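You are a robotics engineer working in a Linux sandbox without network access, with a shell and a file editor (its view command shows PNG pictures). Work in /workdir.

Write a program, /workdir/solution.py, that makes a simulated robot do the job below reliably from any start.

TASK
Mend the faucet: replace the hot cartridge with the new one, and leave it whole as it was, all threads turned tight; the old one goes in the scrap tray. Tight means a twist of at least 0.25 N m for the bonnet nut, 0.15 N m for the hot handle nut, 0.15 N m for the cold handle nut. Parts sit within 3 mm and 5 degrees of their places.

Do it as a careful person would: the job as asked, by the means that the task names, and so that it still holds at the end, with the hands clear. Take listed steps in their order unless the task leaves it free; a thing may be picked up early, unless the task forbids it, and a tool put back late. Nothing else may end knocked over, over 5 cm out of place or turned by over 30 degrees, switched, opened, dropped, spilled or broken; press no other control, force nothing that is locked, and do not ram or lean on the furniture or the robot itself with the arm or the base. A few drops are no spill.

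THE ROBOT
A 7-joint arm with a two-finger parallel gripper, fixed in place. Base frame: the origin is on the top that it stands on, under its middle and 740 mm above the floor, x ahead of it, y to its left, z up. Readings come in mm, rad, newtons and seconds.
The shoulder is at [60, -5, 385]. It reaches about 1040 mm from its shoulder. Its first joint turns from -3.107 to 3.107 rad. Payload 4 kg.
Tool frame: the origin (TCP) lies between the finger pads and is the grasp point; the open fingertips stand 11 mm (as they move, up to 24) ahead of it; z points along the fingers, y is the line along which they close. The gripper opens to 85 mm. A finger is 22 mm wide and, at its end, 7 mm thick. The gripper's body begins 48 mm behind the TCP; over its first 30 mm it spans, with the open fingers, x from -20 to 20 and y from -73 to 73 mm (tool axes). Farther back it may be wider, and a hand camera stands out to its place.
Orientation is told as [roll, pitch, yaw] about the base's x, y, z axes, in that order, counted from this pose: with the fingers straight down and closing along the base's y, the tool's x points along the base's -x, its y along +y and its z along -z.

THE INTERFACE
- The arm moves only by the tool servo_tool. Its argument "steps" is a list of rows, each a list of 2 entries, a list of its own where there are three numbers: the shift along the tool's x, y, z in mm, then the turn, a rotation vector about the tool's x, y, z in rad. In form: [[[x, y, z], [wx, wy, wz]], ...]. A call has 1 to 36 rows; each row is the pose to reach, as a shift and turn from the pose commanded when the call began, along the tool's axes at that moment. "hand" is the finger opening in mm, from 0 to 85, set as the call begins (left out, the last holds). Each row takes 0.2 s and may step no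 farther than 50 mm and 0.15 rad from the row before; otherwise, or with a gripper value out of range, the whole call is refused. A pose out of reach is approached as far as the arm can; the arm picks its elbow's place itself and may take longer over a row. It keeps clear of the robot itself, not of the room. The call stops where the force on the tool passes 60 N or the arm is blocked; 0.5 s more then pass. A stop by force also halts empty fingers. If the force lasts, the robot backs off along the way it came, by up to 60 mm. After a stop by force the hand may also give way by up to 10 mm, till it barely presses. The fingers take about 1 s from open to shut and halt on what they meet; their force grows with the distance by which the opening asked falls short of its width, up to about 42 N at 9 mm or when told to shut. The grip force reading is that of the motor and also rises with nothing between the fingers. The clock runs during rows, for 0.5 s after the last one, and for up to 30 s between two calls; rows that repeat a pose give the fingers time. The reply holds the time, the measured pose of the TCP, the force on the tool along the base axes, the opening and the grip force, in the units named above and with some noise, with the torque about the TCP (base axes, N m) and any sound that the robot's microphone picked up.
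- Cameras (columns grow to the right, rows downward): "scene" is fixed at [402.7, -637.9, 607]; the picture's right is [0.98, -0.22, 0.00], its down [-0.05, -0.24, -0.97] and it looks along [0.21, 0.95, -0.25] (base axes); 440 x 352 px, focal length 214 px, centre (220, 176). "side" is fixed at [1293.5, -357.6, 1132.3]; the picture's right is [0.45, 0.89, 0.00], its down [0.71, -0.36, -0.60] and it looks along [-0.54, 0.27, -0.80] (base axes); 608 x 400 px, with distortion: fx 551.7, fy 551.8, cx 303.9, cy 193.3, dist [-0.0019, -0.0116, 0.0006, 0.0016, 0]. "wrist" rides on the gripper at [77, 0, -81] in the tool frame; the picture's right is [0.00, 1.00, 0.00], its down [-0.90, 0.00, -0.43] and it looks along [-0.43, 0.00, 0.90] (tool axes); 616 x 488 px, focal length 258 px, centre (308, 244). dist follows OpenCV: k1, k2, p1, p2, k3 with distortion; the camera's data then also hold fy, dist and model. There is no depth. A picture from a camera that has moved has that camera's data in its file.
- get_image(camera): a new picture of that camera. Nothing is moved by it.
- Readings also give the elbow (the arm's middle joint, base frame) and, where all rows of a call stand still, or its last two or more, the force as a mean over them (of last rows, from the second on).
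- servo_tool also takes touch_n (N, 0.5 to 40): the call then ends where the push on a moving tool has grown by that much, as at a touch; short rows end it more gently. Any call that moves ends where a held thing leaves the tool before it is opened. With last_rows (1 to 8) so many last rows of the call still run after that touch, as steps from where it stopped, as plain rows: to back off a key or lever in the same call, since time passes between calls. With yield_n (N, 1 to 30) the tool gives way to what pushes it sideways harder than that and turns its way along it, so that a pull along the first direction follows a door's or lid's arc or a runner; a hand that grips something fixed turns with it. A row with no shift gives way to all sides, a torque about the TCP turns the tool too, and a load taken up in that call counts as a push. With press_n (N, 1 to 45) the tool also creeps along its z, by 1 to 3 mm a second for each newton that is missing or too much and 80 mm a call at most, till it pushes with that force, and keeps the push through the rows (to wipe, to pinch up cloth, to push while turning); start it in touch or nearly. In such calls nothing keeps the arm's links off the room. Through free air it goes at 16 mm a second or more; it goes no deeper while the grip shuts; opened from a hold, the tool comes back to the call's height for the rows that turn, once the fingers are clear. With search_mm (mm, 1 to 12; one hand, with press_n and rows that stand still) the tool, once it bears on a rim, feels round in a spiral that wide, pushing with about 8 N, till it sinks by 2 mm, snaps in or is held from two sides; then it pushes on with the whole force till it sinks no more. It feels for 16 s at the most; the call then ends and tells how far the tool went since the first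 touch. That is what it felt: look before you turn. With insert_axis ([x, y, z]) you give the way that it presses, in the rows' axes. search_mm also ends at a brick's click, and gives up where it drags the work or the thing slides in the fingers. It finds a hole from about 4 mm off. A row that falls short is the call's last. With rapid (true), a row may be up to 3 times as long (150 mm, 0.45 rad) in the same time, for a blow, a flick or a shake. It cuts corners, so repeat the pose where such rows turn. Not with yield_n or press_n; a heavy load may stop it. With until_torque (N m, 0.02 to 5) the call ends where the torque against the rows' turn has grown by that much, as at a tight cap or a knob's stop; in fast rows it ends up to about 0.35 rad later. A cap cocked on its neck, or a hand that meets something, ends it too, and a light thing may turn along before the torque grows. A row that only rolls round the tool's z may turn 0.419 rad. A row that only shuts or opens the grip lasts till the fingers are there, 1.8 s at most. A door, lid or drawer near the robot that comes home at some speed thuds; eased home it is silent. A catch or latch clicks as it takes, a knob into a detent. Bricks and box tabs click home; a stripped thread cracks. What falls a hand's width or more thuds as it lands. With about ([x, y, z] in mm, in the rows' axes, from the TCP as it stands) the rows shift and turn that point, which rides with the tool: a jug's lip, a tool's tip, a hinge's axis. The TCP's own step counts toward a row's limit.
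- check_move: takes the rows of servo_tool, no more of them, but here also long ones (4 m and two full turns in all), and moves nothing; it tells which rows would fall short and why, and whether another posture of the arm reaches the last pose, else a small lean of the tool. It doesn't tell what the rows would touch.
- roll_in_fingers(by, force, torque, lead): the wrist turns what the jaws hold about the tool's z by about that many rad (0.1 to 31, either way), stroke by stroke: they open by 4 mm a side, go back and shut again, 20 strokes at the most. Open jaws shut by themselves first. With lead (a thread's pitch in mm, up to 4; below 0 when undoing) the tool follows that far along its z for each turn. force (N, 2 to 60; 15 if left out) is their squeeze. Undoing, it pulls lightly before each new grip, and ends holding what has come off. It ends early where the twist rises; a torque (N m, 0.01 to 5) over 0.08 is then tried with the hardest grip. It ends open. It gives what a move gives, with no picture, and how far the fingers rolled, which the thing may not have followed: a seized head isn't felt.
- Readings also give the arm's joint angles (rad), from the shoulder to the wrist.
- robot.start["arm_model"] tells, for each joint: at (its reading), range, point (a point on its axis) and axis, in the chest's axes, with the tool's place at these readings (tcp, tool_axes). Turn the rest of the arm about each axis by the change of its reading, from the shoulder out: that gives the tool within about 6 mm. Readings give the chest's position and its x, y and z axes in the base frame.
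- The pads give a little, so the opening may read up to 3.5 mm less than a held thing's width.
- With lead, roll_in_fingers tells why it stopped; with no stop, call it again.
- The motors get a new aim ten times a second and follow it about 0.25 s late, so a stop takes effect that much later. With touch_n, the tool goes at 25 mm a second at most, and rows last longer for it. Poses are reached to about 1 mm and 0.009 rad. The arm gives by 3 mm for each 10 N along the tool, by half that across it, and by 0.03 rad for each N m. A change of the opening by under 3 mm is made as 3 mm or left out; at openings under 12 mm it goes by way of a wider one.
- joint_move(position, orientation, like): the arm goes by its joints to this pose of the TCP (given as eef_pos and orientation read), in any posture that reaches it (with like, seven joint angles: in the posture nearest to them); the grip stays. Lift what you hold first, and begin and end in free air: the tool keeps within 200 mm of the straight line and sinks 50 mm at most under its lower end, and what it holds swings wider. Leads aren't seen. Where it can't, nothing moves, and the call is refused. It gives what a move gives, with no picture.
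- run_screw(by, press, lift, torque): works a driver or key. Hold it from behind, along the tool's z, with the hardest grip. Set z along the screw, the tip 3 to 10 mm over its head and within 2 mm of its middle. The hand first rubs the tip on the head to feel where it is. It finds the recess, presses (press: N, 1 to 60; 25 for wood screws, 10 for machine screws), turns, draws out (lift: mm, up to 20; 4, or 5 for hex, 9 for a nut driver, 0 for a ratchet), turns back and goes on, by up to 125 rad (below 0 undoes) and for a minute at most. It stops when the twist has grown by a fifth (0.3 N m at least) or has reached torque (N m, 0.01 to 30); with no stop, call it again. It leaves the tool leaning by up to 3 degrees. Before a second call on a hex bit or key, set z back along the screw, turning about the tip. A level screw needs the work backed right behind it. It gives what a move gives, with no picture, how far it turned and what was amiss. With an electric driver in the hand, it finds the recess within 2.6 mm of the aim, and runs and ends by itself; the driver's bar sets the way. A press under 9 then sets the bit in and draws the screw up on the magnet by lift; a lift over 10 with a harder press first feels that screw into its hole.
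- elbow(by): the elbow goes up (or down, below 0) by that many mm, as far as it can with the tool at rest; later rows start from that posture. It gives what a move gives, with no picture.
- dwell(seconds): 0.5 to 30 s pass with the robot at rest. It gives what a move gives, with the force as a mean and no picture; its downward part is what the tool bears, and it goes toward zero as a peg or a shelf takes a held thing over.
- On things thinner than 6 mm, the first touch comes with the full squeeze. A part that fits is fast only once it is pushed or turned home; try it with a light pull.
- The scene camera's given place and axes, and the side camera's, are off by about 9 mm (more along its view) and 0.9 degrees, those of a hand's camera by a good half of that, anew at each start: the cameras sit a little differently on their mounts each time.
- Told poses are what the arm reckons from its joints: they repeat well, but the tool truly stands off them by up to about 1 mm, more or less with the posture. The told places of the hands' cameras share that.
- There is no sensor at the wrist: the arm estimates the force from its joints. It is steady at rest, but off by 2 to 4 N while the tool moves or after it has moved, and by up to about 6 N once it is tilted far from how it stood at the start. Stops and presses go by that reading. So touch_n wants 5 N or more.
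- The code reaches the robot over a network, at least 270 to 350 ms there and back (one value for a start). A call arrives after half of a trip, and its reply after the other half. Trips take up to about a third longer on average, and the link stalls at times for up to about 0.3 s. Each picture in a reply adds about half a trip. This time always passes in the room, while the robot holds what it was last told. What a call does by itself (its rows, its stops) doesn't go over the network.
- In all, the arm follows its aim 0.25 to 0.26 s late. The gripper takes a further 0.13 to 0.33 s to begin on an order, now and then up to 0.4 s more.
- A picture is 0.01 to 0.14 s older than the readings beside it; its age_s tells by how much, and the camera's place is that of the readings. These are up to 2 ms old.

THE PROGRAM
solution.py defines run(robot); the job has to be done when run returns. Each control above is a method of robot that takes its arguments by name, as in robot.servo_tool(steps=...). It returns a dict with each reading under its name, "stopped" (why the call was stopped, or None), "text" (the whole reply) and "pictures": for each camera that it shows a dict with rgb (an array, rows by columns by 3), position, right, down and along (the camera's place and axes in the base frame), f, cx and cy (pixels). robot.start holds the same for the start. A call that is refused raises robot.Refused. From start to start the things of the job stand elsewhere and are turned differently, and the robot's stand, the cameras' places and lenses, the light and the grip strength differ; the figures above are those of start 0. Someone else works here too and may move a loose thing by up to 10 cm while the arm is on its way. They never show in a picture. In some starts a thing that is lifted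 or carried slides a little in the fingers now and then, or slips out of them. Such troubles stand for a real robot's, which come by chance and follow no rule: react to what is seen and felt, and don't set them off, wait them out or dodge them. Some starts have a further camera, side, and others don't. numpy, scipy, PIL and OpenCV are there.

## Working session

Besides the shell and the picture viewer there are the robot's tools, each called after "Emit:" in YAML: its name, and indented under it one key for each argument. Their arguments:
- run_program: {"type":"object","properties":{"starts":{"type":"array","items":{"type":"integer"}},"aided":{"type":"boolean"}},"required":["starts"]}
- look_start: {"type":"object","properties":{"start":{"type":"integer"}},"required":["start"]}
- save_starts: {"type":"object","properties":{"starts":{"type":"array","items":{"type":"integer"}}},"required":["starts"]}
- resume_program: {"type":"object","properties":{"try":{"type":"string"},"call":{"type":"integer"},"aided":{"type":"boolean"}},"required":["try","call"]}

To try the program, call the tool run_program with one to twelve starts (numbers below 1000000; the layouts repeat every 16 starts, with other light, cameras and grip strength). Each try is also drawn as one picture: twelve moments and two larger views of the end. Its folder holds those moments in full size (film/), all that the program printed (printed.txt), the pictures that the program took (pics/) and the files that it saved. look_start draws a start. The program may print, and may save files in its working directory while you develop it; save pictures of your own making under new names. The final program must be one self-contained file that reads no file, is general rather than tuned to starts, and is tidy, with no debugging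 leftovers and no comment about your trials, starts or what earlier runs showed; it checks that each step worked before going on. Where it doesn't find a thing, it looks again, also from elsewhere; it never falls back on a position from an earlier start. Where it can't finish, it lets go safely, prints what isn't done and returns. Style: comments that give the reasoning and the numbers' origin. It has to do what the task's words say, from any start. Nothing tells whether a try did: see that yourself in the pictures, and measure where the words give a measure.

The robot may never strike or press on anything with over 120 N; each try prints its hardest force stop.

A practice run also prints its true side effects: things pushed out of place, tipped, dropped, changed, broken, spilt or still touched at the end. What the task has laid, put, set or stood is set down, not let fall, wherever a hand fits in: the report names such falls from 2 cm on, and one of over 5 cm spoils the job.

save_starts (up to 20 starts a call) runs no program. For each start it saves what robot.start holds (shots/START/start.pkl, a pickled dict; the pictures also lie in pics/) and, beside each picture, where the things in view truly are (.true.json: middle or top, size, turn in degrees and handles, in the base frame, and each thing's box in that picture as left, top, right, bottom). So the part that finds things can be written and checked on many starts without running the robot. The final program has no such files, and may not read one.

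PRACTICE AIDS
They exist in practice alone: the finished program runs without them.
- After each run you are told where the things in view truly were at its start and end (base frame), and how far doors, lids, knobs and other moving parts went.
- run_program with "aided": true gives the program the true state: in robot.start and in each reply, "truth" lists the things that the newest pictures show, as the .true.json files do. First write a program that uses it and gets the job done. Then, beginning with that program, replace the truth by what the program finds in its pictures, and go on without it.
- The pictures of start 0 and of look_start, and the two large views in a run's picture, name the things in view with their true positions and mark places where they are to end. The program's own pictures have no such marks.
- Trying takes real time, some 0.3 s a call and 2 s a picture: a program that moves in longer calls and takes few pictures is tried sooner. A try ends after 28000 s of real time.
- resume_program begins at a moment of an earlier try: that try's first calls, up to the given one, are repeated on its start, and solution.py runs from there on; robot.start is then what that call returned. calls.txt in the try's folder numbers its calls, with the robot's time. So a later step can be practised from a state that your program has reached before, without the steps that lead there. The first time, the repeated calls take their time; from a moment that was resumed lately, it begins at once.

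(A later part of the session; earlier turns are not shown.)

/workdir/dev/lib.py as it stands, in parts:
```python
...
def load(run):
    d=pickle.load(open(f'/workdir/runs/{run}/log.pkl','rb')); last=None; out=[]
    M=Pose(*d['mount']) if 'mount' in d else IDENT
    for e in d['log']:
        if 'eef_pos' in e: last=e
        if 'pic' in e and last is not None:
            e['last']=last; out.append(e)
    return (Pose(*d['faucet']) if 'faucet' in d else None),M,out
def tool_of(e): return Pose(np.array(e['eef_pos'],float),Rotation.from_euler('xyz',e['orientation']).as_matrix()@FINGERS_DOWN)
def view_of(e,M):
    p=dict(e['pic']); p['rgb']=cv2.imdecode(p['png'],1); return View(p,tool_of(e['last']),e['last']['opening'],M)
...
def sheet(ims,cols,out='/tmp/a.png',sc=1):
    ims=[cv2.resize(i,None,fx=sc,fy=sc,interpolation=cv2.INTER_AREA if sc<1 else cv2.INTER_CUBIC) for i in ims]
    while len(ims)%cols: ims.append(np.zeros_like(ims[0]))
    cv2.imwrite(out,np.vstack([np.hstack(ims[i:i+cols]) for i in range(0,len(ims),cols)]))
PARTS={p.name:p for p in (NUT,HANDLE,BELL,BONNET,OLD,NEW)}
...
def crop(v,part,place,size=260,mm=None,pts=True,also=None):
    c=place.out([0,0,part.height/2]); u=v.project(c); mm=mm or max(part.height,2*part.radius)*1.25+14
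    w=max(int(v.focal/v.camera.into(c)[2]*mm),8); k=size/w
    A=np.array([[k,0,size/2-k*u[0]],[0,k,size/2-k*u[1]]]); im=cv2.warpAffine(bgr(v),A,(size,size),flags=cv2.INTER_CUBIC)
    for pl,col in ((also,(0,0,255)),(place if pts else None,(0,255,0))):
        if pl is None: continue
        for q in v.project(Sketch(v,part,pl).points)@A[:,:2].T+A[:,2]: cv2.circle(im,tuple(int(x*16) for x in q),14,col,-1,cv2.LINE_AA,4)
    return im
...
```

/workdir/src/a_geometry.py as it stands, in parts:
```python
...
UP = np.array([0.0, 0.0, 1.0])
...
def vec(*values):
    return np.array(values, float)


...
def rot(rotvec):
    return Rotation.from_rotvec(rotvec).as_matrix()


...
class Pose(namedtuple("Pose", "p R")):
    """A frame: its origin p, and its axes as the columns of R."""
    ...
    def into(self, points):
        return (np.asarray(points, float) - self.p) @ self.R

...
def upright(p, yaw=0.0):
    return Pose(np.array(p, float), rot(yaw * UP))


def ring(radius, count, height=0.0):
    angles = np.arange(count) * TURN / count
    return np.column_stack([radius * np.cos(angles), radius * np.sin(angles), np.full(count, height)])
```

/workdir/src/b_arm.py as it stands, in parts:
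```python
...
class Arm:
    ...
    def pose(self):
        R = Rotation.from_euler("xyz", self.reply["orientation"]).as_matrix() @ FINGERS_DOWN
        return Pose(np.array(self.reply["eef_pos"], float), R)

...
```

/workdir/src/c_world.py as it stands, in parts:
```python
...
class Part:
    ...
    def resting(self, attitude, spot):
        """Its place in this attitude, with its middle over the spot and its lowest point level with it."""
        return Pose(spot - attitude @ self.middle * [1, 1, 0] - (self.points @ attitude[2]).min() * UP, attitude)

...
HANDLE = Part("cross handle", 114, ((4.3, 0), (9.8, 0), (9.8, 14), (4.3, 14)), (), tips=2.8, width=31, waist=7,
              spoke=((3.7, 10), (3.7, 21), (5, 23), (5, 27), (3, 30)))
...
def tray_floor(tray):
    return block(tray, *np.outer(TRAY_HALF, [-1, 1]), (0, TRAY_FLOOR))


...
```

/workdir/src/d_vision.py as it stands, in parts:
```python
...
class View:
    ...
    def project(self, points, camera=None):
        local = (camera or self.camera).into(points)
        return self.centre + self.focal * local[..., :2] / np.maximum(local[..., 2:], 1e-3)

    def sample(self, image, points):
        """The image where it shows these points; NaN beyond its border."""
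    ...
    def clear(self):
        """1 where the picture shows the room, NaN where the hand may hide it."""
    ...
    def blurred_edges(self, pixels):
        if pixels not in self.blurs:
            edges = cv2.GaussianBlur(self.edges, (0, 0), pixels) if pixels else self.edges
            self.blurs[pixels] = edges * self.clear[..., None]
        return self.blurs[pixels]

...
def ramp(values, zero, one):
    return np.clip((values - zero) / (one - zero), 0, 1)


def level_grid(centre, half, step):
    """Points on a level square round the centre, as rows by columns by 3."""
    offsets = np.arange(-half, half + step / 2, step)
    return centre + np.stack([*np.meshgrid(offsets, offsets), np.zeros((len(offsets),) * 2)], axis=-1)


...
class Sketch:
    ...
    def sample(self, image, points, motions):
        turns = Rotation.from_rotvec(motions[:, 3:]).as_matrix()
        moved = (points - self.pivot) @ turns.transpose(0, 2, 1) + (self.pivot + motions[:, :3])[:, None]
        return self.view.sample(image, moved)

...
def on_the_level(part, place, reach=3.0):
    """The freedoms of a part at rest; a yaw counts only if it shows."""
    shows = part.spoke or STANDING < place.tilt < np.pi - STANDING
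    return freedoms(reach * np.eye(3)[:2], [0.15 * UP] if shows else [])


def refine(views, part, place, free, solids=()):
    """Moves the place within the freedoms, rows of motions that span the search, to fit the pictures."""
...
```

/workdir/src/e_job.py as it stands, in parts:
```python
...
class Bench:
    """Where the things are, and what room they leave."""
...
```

View /tmp/a.png

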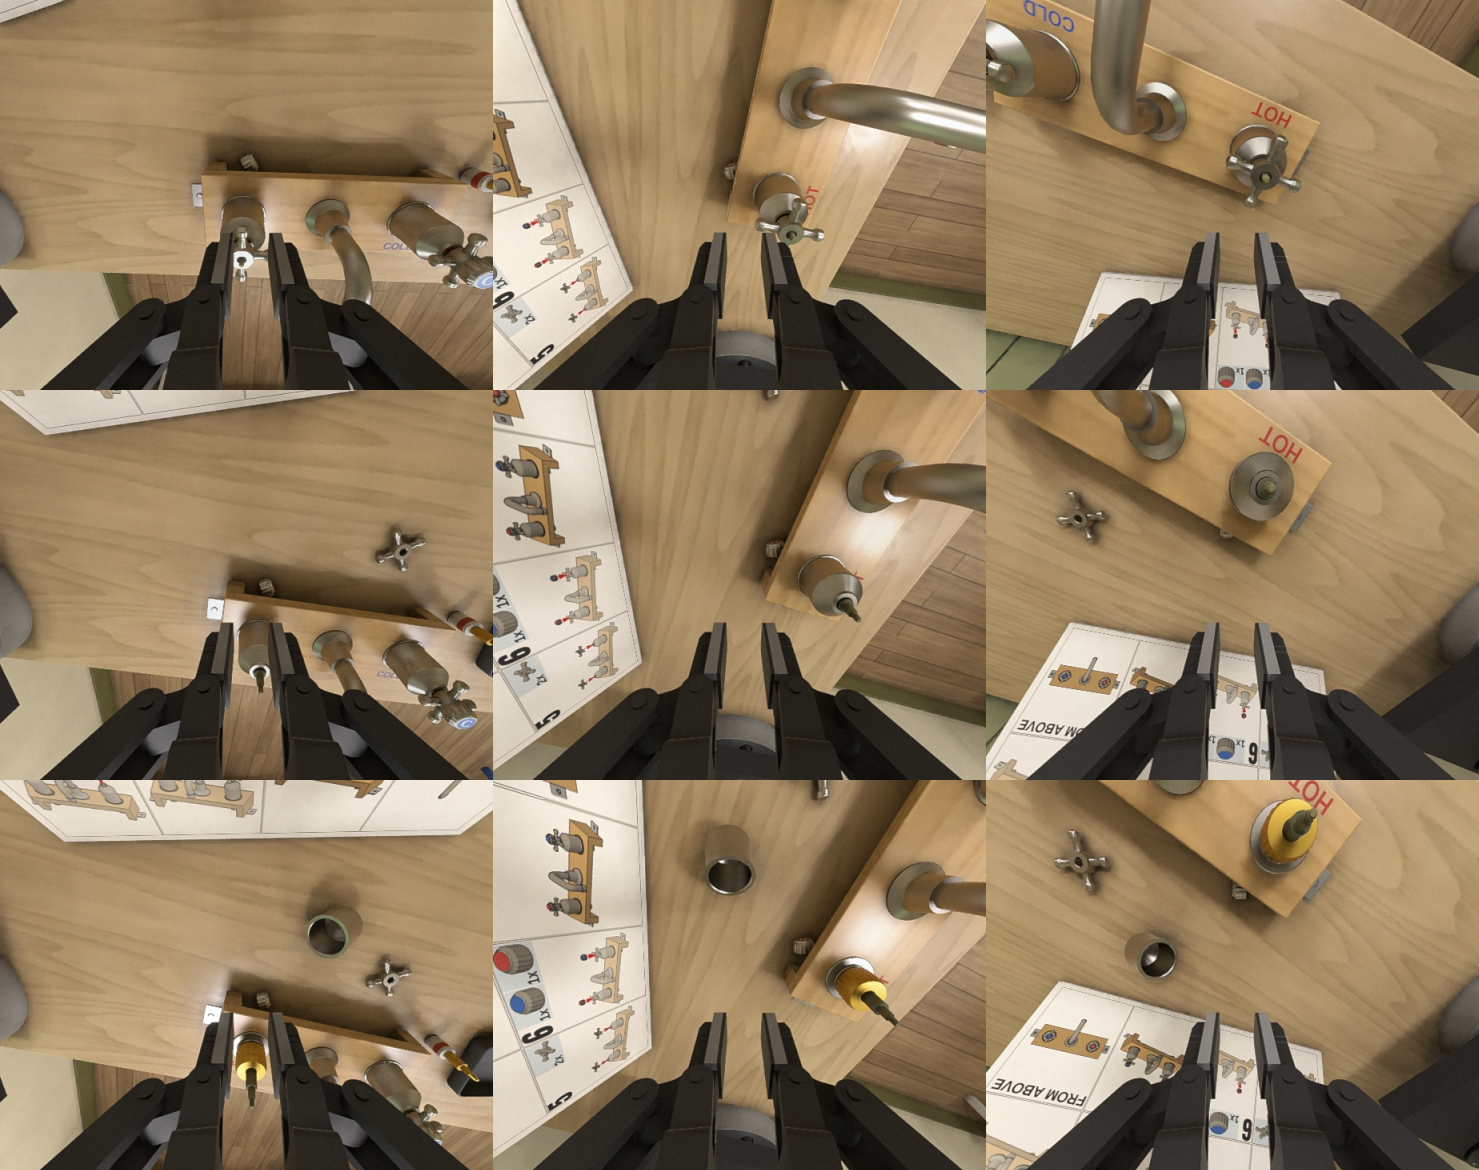

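```bash
cd /workdir; cat > /tmp/v2.py <<'E'
exec(open('/workdir/dev/lib.py').read())
for run,ns in (('021_start0',(104,129,135,188)),('021_start6',(107,132)),('021_start7',(149,))):
  F,M,E=load(run)
  for e in E:
    if e['n'] in ns:
        print(run,e['n'],[(t['name'],t['centre'],t.get('tilt')) for t in e.get('truth') or []])
E
python3 /tmp/v2.py; tail -c 1500 runs/021_start0/calls.txt; ls runs/021_start0/pics | head -5
```

```text
021_start0 104 []
021_start0 129 []
021_start0 135 []
021_start0 188 []
021_start6 107 []
021_start6 132 []
59 717.9 s get_image
260 722.2 s servo_tool
261 722.6 s get_image
262 726.4 s servo_tool
263 731.7 s servo_tool
264 733.0 s servo_tool
265 733.3 s get_image
266 735.0 s servo_tool
267 737.5 s servo_tool
268 739.3 s servo_tool
269 739.6 s get_image
270 744.5 s servo_tool
271 763.7 s servo_tool
272 764.9 s servo_tool
273 767.4 s servo_tool
274 769.0 s servo_tool
275 770.5 s servo_tool
276 770.9 s get_image
277 772.1 s servo_tool
278 775.0 s servo_tool
279 775.3 s get_image
280 776.8 s servo_tool
281 779.3 s servo_tool
282 779.7 s get_image
283 781.2 s servo_tool
284 783.2 s servo_tool
285 783.6 s get_image
286 785.2 s servo_tool
287 788.3 s servo_tool
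288 790.1 s servo_tool
289 790.5 s get_image
290 795.3 s servo_tool
291 814.9 s servo_tool
292 816.3 s servo_tool
293 817.6 s servo_tool
294 821.6 s servo_tool
295 824.5 s dwell
296 829.0 s servo_tool
297 833.7 s servo_tool
298 835.0 s servo_tool
299 838.8 s servo_tool
300 841.7 s dwell
301 846.4 s servo_tool
302 851.4 s servo_tool
303 852.6 s servo_tool
304 856.5 s servo_tool
305 859.3 s dwell
306 864.1 s servo_tool
307 868.9 s servo_tool
308 870.2 s servo_tool
309 874.0 s servo_tool
310 876.9 s dwell
311 881.4 s servo_tool
312 886.0 s servo_tool
313 887.2 s servo_tool
314 891.3 s servo_tool
315 894.1 s dwell
316 898.7 s servo_tool
317 903.3 s servo_tool
318 904.6 s servo_tool
319 908.6 s servo_tool
320 911.5 s dwell
321 916.0 s servo_tool
322 920.6 s servo_tool
323 921.8 s servo_tool
324 925.9 s servo_tool
325 926.2 s get_image
000_scene.json
000_scene.png
000_side.json
000_side.png
000_wrist.jsonTraceback (most recent call last):
  File "/tmp/v2.py", line 6, in <module>
    print(run,e['n'],[(t['name'],t['centre'],t.get('tilt')) for t in e.get('truth') or []])
                                 ~^^^^^^^^^^
KeyError: 'centre'
```

```bash
cd /workdir; cat > /tmp/v2.py <<'E'
exec(open('/workdir/dev/lib.py').read())
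for run in ('021_start0','021_start7'):
  F,M,E=load(run)
  print(run,[(e['n'],len(e.get('truth') or [])) for e in E])
F,M,E=load('021_start7')
for e in E:
    if e['n']==149:
        for t in e['truth']: print(str(t)[:230])
E
python3 /tmp/v2.py
```

```text
021_start0 [(4, 9), (6, 8), (8, 9), (10, 9), (12, 9), (14, 10), (16, 9), (18, 9), (20, 9), (22, 9), (24, 9), (26, 9), (28, 10), (30, 11), (75, 11), (77, 10), (79, 10), (81, 9), (83, 10), (85, 11), (100, 0), (102, 0), (104, 0), (106, 0), (108, 0), (110, 0), (125, 0), (127, 0), (129, 0), (131, 0), (133, 0), (135, 0), (178, 0), (180, 0), (182, 0), (184, 0), (186, 0), (188, 0), (204, 12), (206, 12), (208, 12), (210, 12), (212, 12), (214, 12), (218, 12), (222, 12), (226, 10), (234, 10), (237, 10), (241, 10), (251, 12), (253, 11), (255, 12), (257, 11), (259, 10), (261, 11), (265, 11), (269, 11), (276, 11), (279, 12), (282, 11), (285, 11), (289, 11), (325, 0)]
021_start7 [(4, 9), (6, 10), (8, 9), (10, 9), (12, 10), (14, 10), (16, 10), (18, 10), (20, 10), (22, 11), (24, 10), (26, 11), (28, 10), (30, 10), (75, 10), (77, 10), (79, 10), (81, 11), (83, 10), (85, 10), (88, 11), (92, 11), (99, 9), (114, 10), (116, 10), (118, 11), (120, 11), (122, 10), (124, 10), (139, 12), (141, 12), (143, 12), (145, 13), (147, 12), (149, 12), (159, 13), (161, 12), (163, 12), (165, 13), (167, 12), (169, 12), (172, 12), (180, 12), (182, 12), (184, 12), (186, 12), (188, 12), (190, 13), (200, 13), (202, 12), (204, 13), (206, 12), (208, 12), (210, 13), (213, 12), (221, 12), (223, 12), (225, 12), (227, 12), (229, 12), (231, 13), (242, 13), (244, 12), (246, 13), (248, 13), (250, 12), (252, 12), (255, 12), (263, 13), (265, 12), (267, 12), (269, 12), (271, 12), (273, 13), (276, 12), (280, 12)]
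{'name': 'new cartridge', 'centre': [675.0, -123.0, 40.0], 'size': [22.0, 22.0, 79.0], 'yaw': -88.0, 'tilt': 0, 'foot_top_z': [0.0, 79.0]}
{'name': 'trim bell', 'centre': [639.0, 89.0, 28.0], 'size': [48.0, 48.0, 55.0], 'yaw': -43.0, 'tilt': 0, 'foot_top_z': [0.0, 55.0]}
{'name': 'cross handle', 'centre': [569.0, -5.0, 7.0], 'size': [60.0, 60.0, 14.0], 'yaw': 156.0, 'tilt': 0, 'foot_top_z': [0.0, 14.0]}
{'name': 'trim bell', 'centre': [551.0, -110.0, 83.0], 'size': [48.0, 48.0, 55.0], 'yaw': 0.0, 'tilt': 0, 'foot_top_z': [55.0, 110.0]}
{'name': 'cross handle', 'centre': [551.0, -110.0, 121.0], 'size': [60.0, 60.0, 14.0], 'yaw': 0.0, 'tilt': 0, 'foot_top_z': [114.0, 128.0]}
{'name': 'bonnet nut', 'centre': [349.0, -110.0, 78.0], 'size': [39.0, 39.0, 29.0], 'yaw': 0.0, 'tilt': 0, 'foot_top_z': [64.0, 93.0]}
{'name': 'hot handle nut', 'centre': [251.0, -189.0, 7.0], 'size': [25.0, 25.0, 14.0], 'yaw': -34.0, 'tilt': 0, 'foot_top_z': [0.0, 14.0]}
{'name': 'cold handle nut', 'centre': [551.0, -110.0, 135.0], 'size': [25.0, 25.0, 14.0], 'yaw': 0.0, 'tilt': 0, 'foot_top_z': [128.0, 142.0]}
{'name': 'hot cartridge', 'centre': [349.0, -110.0, 95.0], 'size': [22.0, 22.0, 79.0], 'yaw': 0.0, 'tilt': 0, 'foot_top_z': [56.0, 135.0]}
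{'name': 'scrap tray inside', 'top': [717.0, 8.0, 4.0], 'size': [140.0, 110.0], 'yaw': 31.0}
{'name': 'leaflet', 'centre': [360.0, 120.0, 133.0], 'size': [420.0, 193.0, 265.0], 'yaw': 14.0, 'tilt': 0, 'foot_top_z': [0.0, 265.0]}
{'name': 'scrap tray', 'centre': [717.0, 8.0, 14.0], 'size': [150.0, 120.0, 28.0], 'yaw': 31.0, 'tilt': 0, 'foot_top_z': [0.0, 28.0]}
```

```bash
cd /workdir; rm -f /tmp/a.png; cat > /tmp/v1.py <<'E'
exec(open('/workdir/dev/lib.py').read())
ims=[]
for run,ns in (('021_start0',(85,135,188,261)),('021_start6',(82,)),('021_start7',(85,))):
  F,M,E=load(run)
  for i,e in enumerate(E):
    if e['n'] in ns:
        f=e['fits'][-1]; part=PARTS[f[0]]; pl=Pose(*f[2])
        if e['n']==135: pl=part.resting(np.eye(3),vec(492,208,0))
        ims+=[crop(view_of(x,M),part,pl,240,pts=False) for x in E[i-2:i+1]]
sheet(ims,6)
E
python3 /tmp/v1.py
```

```text
(no output)
```

View /tmp/a.png

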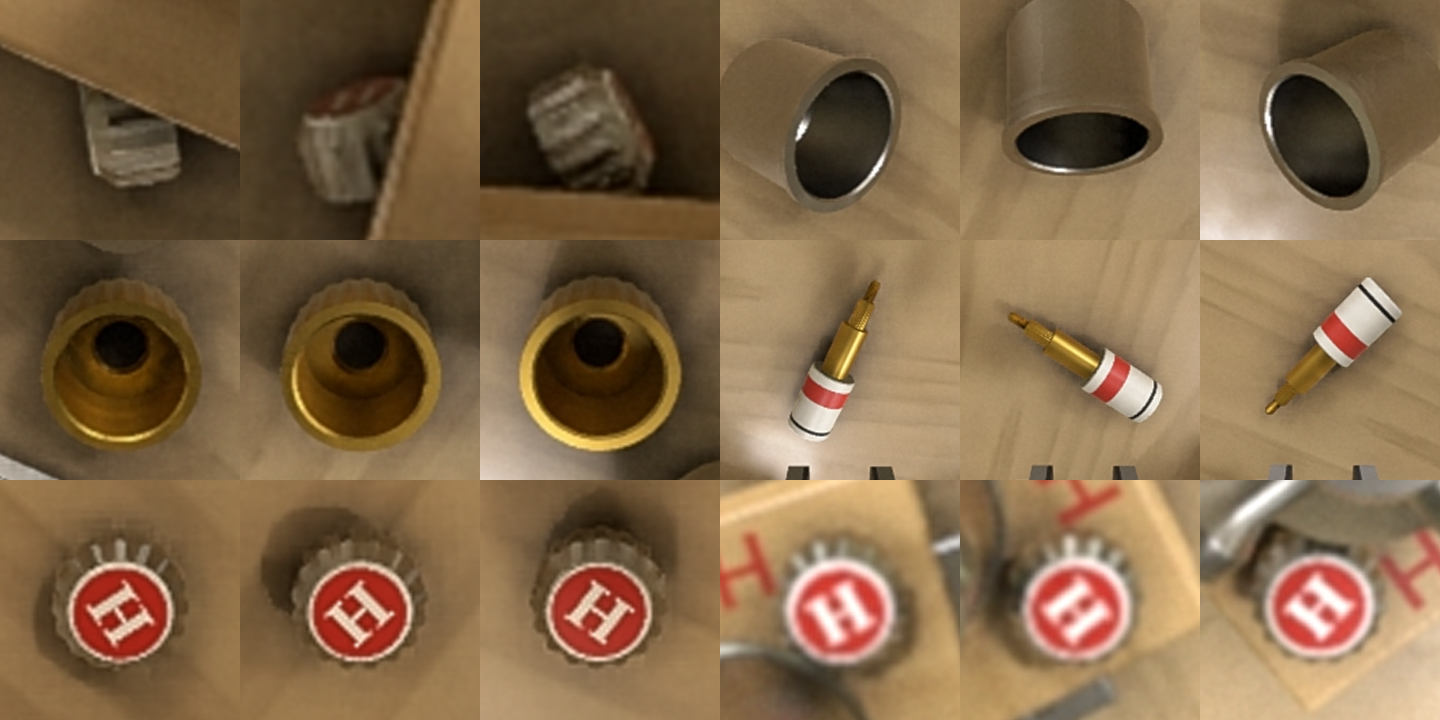

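```bash
cd /workdir; rm -f /tmp/a.png; cat > /tmp/v2.py <<'E'
exec(open('/workdir/dev/lib.py').read())
for run in ('021_start0','021_start6','021_start7','020_start5'):
  F,M,E=load(run); seen=set()
  for e in E:
    for t in e.get('truth') or []:
        if 'centre' in t and t['centre'][2]<70 and t['name'] not in('leaflet','scrap tray'):
            k=(t['name'],tuple(t['centre']),t['tilt'])
            if k not in seen: seen.add(k); print(run,e['n'],k)
ims=[]
for run,ns in (('021_start6',(107,)),('021_start7',(124,))):
  F,M,E=load(run)
  for i,e in enumerate(E):
    if e['n'] in ns:
        f=e['fits'][-1]; part=PARTS[f[0]]; pl=Pose(*f[2])
        ims+=[crop(view_of(x,M),part,pl,400,pts=False) for x in E[i-2:i+1]]
sheet(ims,3)
E
python3 /tmp/v2.py
```

```text
021_start0 4 ('new cartridge', (747.0, 84.0, 40.0), 0)
021_start0 75 ('hot handle nut', (455.0, 92.0, 13.0), 90)
021_start0 204 ('trim bell', (506.0, 216.0, 27.0), 134)
021_start0 204 ('cross handle', (613.0, 169.0, 7.0), 180)
021_start0 204 ('bonnet nut', (455.0, 252.0, 15.0), 180)
021_start0 204 ('hot cartridge', (581.0, 205.0, 14.0), 86)
021_start0 222 ('hot cartridge', (582.0, 205.0, 14.0), 86)
021_start0 234 ('hot cartridge', (896.0, 74.0, 15.0), 90)
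021_start0 251 ('new cartridge', (729.0, 196.0, 11.0), 90)
021_start0 276 ('new cartridge', (602.0, 181.0, 17.0), 81)
021_start0 276 ('cross handle', (614.0, 168.0, 7.0), 180)
021_start0 289 ('new cartridge', (605.0, 180.0, 22.0), 87)
021_start0 289 ('cross handle', (615.0, 169.0, 8.0), 173)
021_start6 4 ('new cartridge', (507.0, 126.0, 40.0), 0)
021_start6 72 ('hot handle nut', (373.0, 213.0, 7.0), 0)
021_start7 4 ('new cartridge', (675.0, -123.0, 40.0), 0)
021_start7 75 ('hot handle nut', (319.0, -139.0, 59.0), 0)
021_start7 92 ('hot handle nut', (319.0, -140.0, 59.0), 0)
021_start7 99 ('hot handle nut', (251.0, -189.0, 7.0), 0)
021_start7 114 ('cross handle', (569.0, -5.0, 7.0), 0)
021_start7 139 ('trim bell', (639.0, 89.0, 28.0), 0)
020_start5 4 ('new cartridge', (803.0, -104.0, 40.0), 0)
020_start5 143 ('hot handle nut', (354.0, 107.0, 7.0), 0)
020_start5 158 ('cross handle', (447.0, 123.0, 7.0), 0)
020_start5 180 ('trim bell', (280.0, 152.0, 28.0), 0)
020_start5 220 ('bonnet nut', (370.0, 182.0, 15.0), 0)
020_start5 237 ('hot cartridge', (726.0, 77.0, 44.0), 0)
020_start5 246 ('new cartridge', (803.0, -105.0, 40.0), 1)
020_start5 253 ('new cartridge', (729.0, -58.0, 40.0), 0)
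020_start5 260 ('new cartridge', (729.0, -59.0, 40.0), 0)
020_start5 349 ('cross handle', (448.0, 123.0, 7.0), 0)
020_start5 365 ('hot handle nut', (355.0, 107.0, 7.0), 0)
```

View /tmp/a.png

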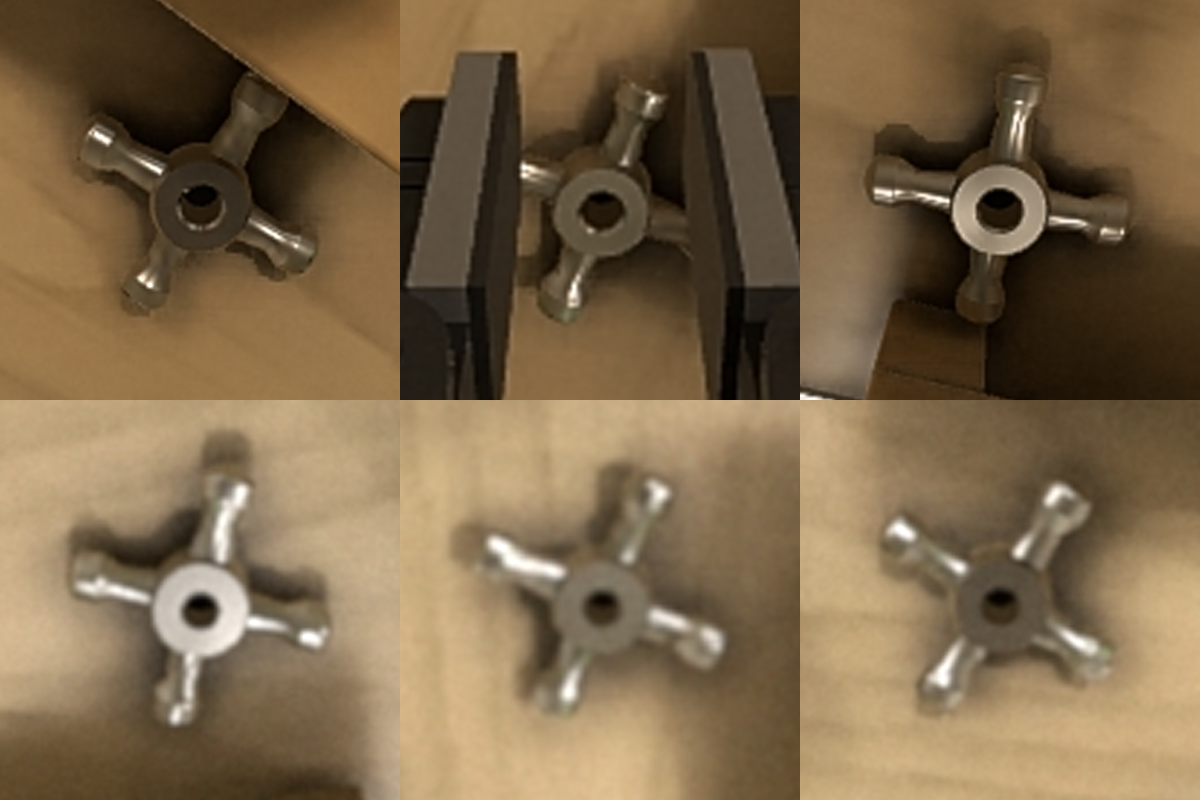

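```bash
cd /workdir; rm -f /tmp/a.png
cat > /tmp/v2.py <<'E'
exec(open('/workdir/dev/lib.py').read())
def radial(views,place,z,radii,axis=None):
    out=[]
    for v in views:
        sp=ring(1,48); pts=place.out(sp[:,None]*radii[:,None]+z*UP)
        e=v.sample(v.blurred_edges(0),pts)
        tang=np.cross(UP,sp)@place.R.T
        d=v.project(pts+tang[:,None]*0.5)-v.project(pts); a=2*np.arctan2(d[...,1],d[...,0])
        out.append(np.nanmean(-(e[...,0]*np.cos(a)+e[...,1]*np.sin(a)),axis=0))
    return np.array(out)
np.set_printoptions(linewidth=200,precision=2,suppress=True)
radii=np.arange(2.4,6.1,0.3); print(radii)
for run,ns in (('021_start6',(107,)),('021_start7',(124,))):
  F,M,E=load(run)
  for i,e in enumerate(E):
    if e['n'] in ns:
        f=e['fits'][-1]; pl=Pose(*f[2]); V=[view_of(x,M) for x in E[i-2:i+1]]
        print(run); print(radial(V,pl,14,radii))
        print(np.array([np.nanmean(v.sample(v.light,pl.out(ring(1,48)[:,None]*radii[:,None]+14*UP)),axis=0) for v in V]))
for run in ('020_start3','020_start5'):
  F,M,E=load(run)
  for e in E:
    for f in e.get('fits',[]):
        if f[0]=='cross handle':
            V=[view_of(e,M)]; print(run,e['n'],radial(V,Pose(*f[2]),14,radii))
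E
python3 /tmp/v2.py
```

```text
[2.4 2.7 3.  3.3 3.6 3.9 4.2 4.5 4.8 5.1 5.4 5.7 6. ]
021_start6
[[ 0.13  0.2   0.24  0.26  0.24  0.18  0.19  0.3   0.4   0.47  0.52  0.5   0.41]
 [ 0.34  0.36  0.37  0.42  0.5   0.57  0.61  0.6   0.57  0.54  0.53  0.52  0.5 ]
 [-0.16 -0.05  0.17  0.44  0.68  0.82  0.88  0.91  0.91  0.9   0.86  0.76  0.56]]
[[0.18 0.17 0.19 0.24 0.31 0.38 0.43 0.44 0.4  0.38 0.38 0.4  0.42]
 [0.19 0.19 0.2  0.24 0.31 0.38 0.44 0.48 0.52 0.57 0.64 0.7  0.73]
 [0.15 0.15 0.14 0.14 0.14 0.16 0.24 0.38 0.61 0.92 1.25 1.44 1.45]]
021_start7
[[0.81 0.87 0.89 0.9  0.89 0.88 0.87 0.84 0.79 0.71 0.6  0.46 0.31]
 [0.52 0.64 0.72 0.77 0.8  0.81 0.8  0.79 0.76 0.72 0.66 0.59 0.49]
 [0.09 0.19 0.35 0.51 0.63 0.69 0.71 0.71 0.67 0.61 0.53 0.43 0.32]]
[[0.23 0.29 0.39 0.52 0.69 0.88 1.06 1.22 1.35 1.44 1.48 1.5  1.5 ]
 [0.24 0.27 0.31 0.36 0.42 0.48 0.55 0.61 0.65 0.69 0.72 0.74 0.74]
 [0.2  0.21 0.22 0.24 0.27 0.31 0.35 0.39 0.43 0.45 0.47 0.49 0.49]]
020_start3 270 [[0.15 0.45 0.68 0.81 0.87 0.89 0.88 0.84 0.76 0.61 0.42 0.25 0.15]]
020_start5 162 [[0.68 0.79 0.85 0.88 0.9  0.91 0.9  0.89 0.87 0.82 0.73 0.62 0.46]]
020_start5 168 [[-0.09 -0.05  0.05  0.2   0.37  0.54  0.65  0.65  0.58  0.48  0.39  0.3   0.2 ]]
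020_start5 345 [[0.04 0.21 0.43 0.65 0.81 0.89 0.9  0.88 0.8  0.63 0.4  0.19 0.07]]
```

```bash
cd /workdir; rm -f /tmp/a.png; cat > /tmp/v2.py <<'E'
exec(open('/workdir/dev/lib.py').read())
ims=[]
F,M,E=load('021_start0')
for e in E:
    if e['n'] in (210,212,214,279,285,276):
        v=view_of(e,M); pl=upright([613.5,168.5,0]); ims.append(crop(v,HANDLE,pl,240,mm=40,pts=False)); print(e['n'],v.camera.into(pl.p).round())
for run in ('020_start3','020_start5'):
  F,M,E=load(run)
  for e in E:
    for f in e.get('fits',[]):
        if f[0]=='cross handle': ims.append(crop(view_of(e,M),HANDLE,Pose(*f[2]),240,mm=40,pts=False)); print(run,e['n'],view_of(e,M).camera.into(f[2][0]).round())
    if e.get('grip') and e['grip'][0]=='cross handle': ims.append(crop(view_of(e,M),HANDLE,tool_of(e['last'])@Pose(*e['grip'][1]),240,mm=40,pts=False))
sheet(ims,6)
E
python3 /tmp/v2.py
```

```text
210 [ 27.  13. 192.]
212 [ 48. -39. 166.]
214 [ -5. -70. 183.]
276 [ 22.   3. 144.]
279 [ 28. -17. 139.]
285 [ 24. -25. 126.]
020_start3 270 [ -2.  12. 151.]
020_start5 162 [ -2. -40. 279.]
020_start5 168 [ -2. -26. 172.]
020_start5 345 [ -1.  15. 144.]
```

View /tmp/a.png

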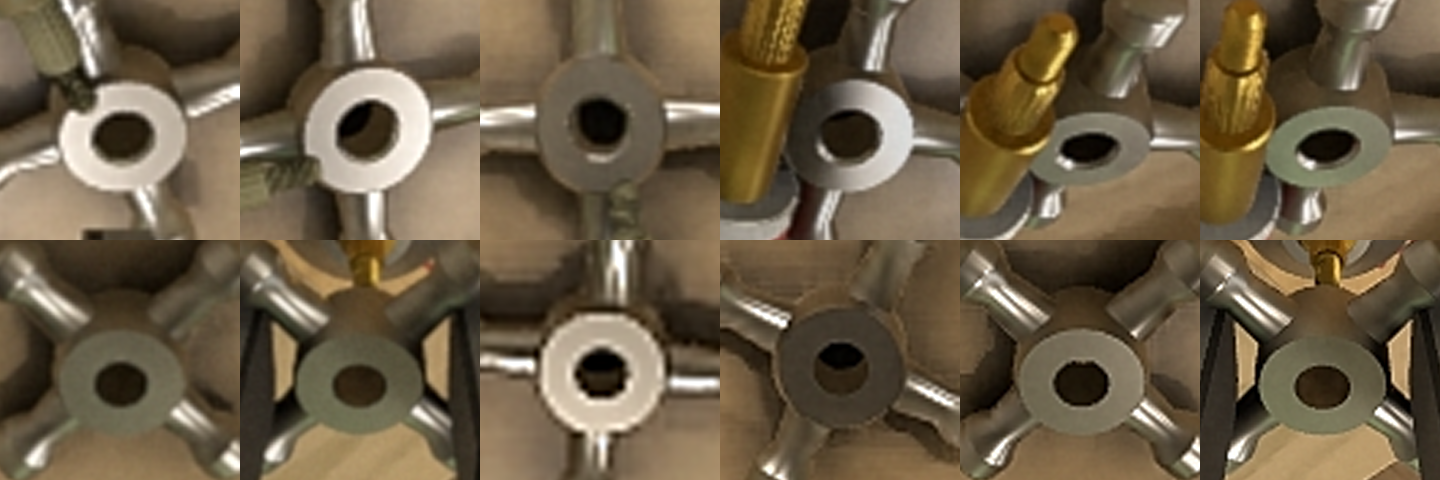

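```bash
cd /workdir; cat > /tmp/v2.py <<'E'
exec(open('/workdir/dev/lib.py').read())
def hole(view,place):
    spokes,radii=ring(1.0,36),np.arange(2,7.5,0.1)
    prof=view.sample(view.light*view.clear,place.out(spokes[:,None]*radii[:,None]+14*UP))
    odd=abs(prof-prof[:,-8:].mean(axis=1,keepdims=True))
    ends=np.where(odd>0.45*np.median(odd[:,:8]),radii,0).max(axis=1)
    d=ends[:18]+ends[18:]
    return np.round(np.percentile(d,[25,50,75]),1).tolist()
for run in ('021_start0','021_start6','021_start7','020_start3','020_start5'):
  F,M,E=load(run); res=[]
  for e in E:
    pl=e.get('places',{}).get('cross handle')
    if run=='021_start0': pl=upright([613.5,168.5,0]) if e['n']>95 else None
    if run=='021_start6' and e['n']>95: pl=upright([318.1,123,0])
    if pl is None or pl[0][2]>20: continue
    v=view_of(e,M); pl=Pose(*pl); c=v.camera.into(pl.p)
    if c[2]>200 or abs(c[:2]).max()>0.7*c[2]: continue
    fit=max((refine([v],HANDLE,Pose(pl.p,rot(y*UP)),on_the_level(HANDLE,pl)) for y in np.arange(0,1.57,.25)),key=lambda f:f.score)
    if fit.agreement>0.3: print(run,e['n'],round(c[2]),round(fit.agreement,2),hole(v,fit.place))
E
python3 /tmp/v2.py
```

```text
021_start0 210 192 0.52 [9.6, 9.8, 9.9]
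021_start0 212 166 0.58 [9.6, 9.7, 9.8]
021_start0 214 183 0.43 [7.9, 8.1, 9.3]
021_start0 218 165 0.52 [9.6, 9.8, 10.0]
021_start0 257 181 0.46 [8.6, 8.7, 10.0]
021_start0 261 185 0.38 [8.3, 8.8, 10.2]
021_start0 265 169 0.42 [8.2, 8.6, 9.4]
021_start0 276 144 0.44 [5.3, 9.1, 10.1]
021_start0 279 139 0.32 [8.6, 9.1, 10.0]
021_start0 282 126 0.4 [8.9, 9.4, 9.9]
021_start0 285 126 0.39 [8.5, 8.9, 9.6]
021_start6 103 172 0.47 [10.3, 10.4, 10.6]
021_start6 107 172 0.67 [9.9, 10.0, 10.2]
021_start6 258 185 0.5 [8.7, 9.5, 10.2]
020_start3 85 151 0.48 [8.3, 8.3, 8.4]
020_start3 191 179 0.5 [8.3, 8.3, 8.4]
020_start3 198 186 0.42 [0.0, 0.0, 0.0]
020_start3 250 199 0.43 [8.3, 8.3, 8.4]
020_start3 270 151 0.48 [8.3, 8.4, 8.4]
020_start3 274 130 0.53 [8.3, 8.4, 8.4]
020_start5 164 173 0.63 [8.5, 8.5, 8.6]
020_start5 166 172 0.46 [8.5, 8.6, 8.8]
020_start5 168 172 0.46 [8.7, 8.8, 8.8]
020_start5 220 165 0.59 [8.4, 8.5, 8.6]
020_start5 264 195 0.34 [8.6, 8.7, 8.8]
020_start5 277 129 0.58 [8.4, 8.5, 8.6]
020_start5 345 145 0.53 [8.6, 8.7, 8.7]
020_start5 349 123 0.56 [8.6, 8.6, 8.7]
```

```bash
cd /workdir; rm -f /tmp/a.png; cat >> dev/lib.py <<'E'
def bench_of(run,e=None):
    d=pickle.load(open(f'/workdir/runs/{run}/log.pkl','rb')); b=Bench(Pose(*d['faucet']))
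    b.tray=d['tray'] and Pose(*d['tray']); b.leaflet=d['leaflet'] and Pose(*d['leaflet']); b.table_edge=d['edge']
    b.seats[HANDLE]=b.places[HANDLE]=Pose(*d['handle'])
    if e is not None and e.get('places'): b.places={PARTS[k]:Pose(*v) for k,v in e['places'].items()}
    return b
E
cat > /tmp/v3.py <<'E'
exec(open('/workdir/dev/lib.py').read())
import time,warnings; warnings.simplefilter('ignore')
def spoints(s):
    xs,ys=np.outer(s.half,np.linspace(-1,1,5))
    core=np.array(list(product(xs,ys,np.linspace(0,s.height,4))))
    return s.pose.out(core[:,None]+ring(s.radius+4,12)).reshape(-1,3)
def unknown(v,solids):
    m=v.clear.copy()
    for s in solids:
        p=spoints(s); px=v.project(p[v.camera.into(p)[:,2]>10])
        if len(px)>2: cv2.fillConvexPoly(m,cv2.convexHull(px.round().astype(np.int32)),np.nan)
    return m
ims=[]
for run,ns in (('021_start0',(79,104,129,182,208,255)),('021_start6',(101,126)),('021_start7',(79,118,143))):
  F,M,E=load(run)
  for i,e in enumerate(E):
    if 'round' in e and e['round'][2]>200 and min(abs(e['n']-n) for n in ns)<4:
        b=bench_of(run,e); V=[view_of(x,M) for x in E[i-2:i+1]]; t=time.time()
        grid=F.out(level_grid(vec(150,130,8),500,3.0))[60:270][::-1]
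        solids=b.solids()+[tray_floor(b.tray)]
        seen=np.array([v.sample(ramp(np.linalg.norm(v.edges,axis=2),0.4,0.7)*unknown(v,solids),grid) for v in V])
        w=ndimage.gaussian_filter(np.isfinite(seen)*1.0,(0,2.5,2.5)); s=ndimage.gaussian_filter(np.nan_to_num(seen),(0,2.5,2.5))
        m=s.sum(axis=0)/(w.sum(axis=0)+0.5)
        im=cv2.cvtColor(np.uint8(np.clip(m*600,0,255)),cv2.COLOR_GRAY2BGR); im[w.sum(axis=0)<0.1]=(90,0,0)
        cv2.putText(im,f"{run[-1]} {e['round'][0]}",(3,12),0,0.45,(0,255,255))
        ims.append(im)
sheet(ims,3,sc=1.4)
E
python3 /tmp/v3.py
```

```text
(no output)
```

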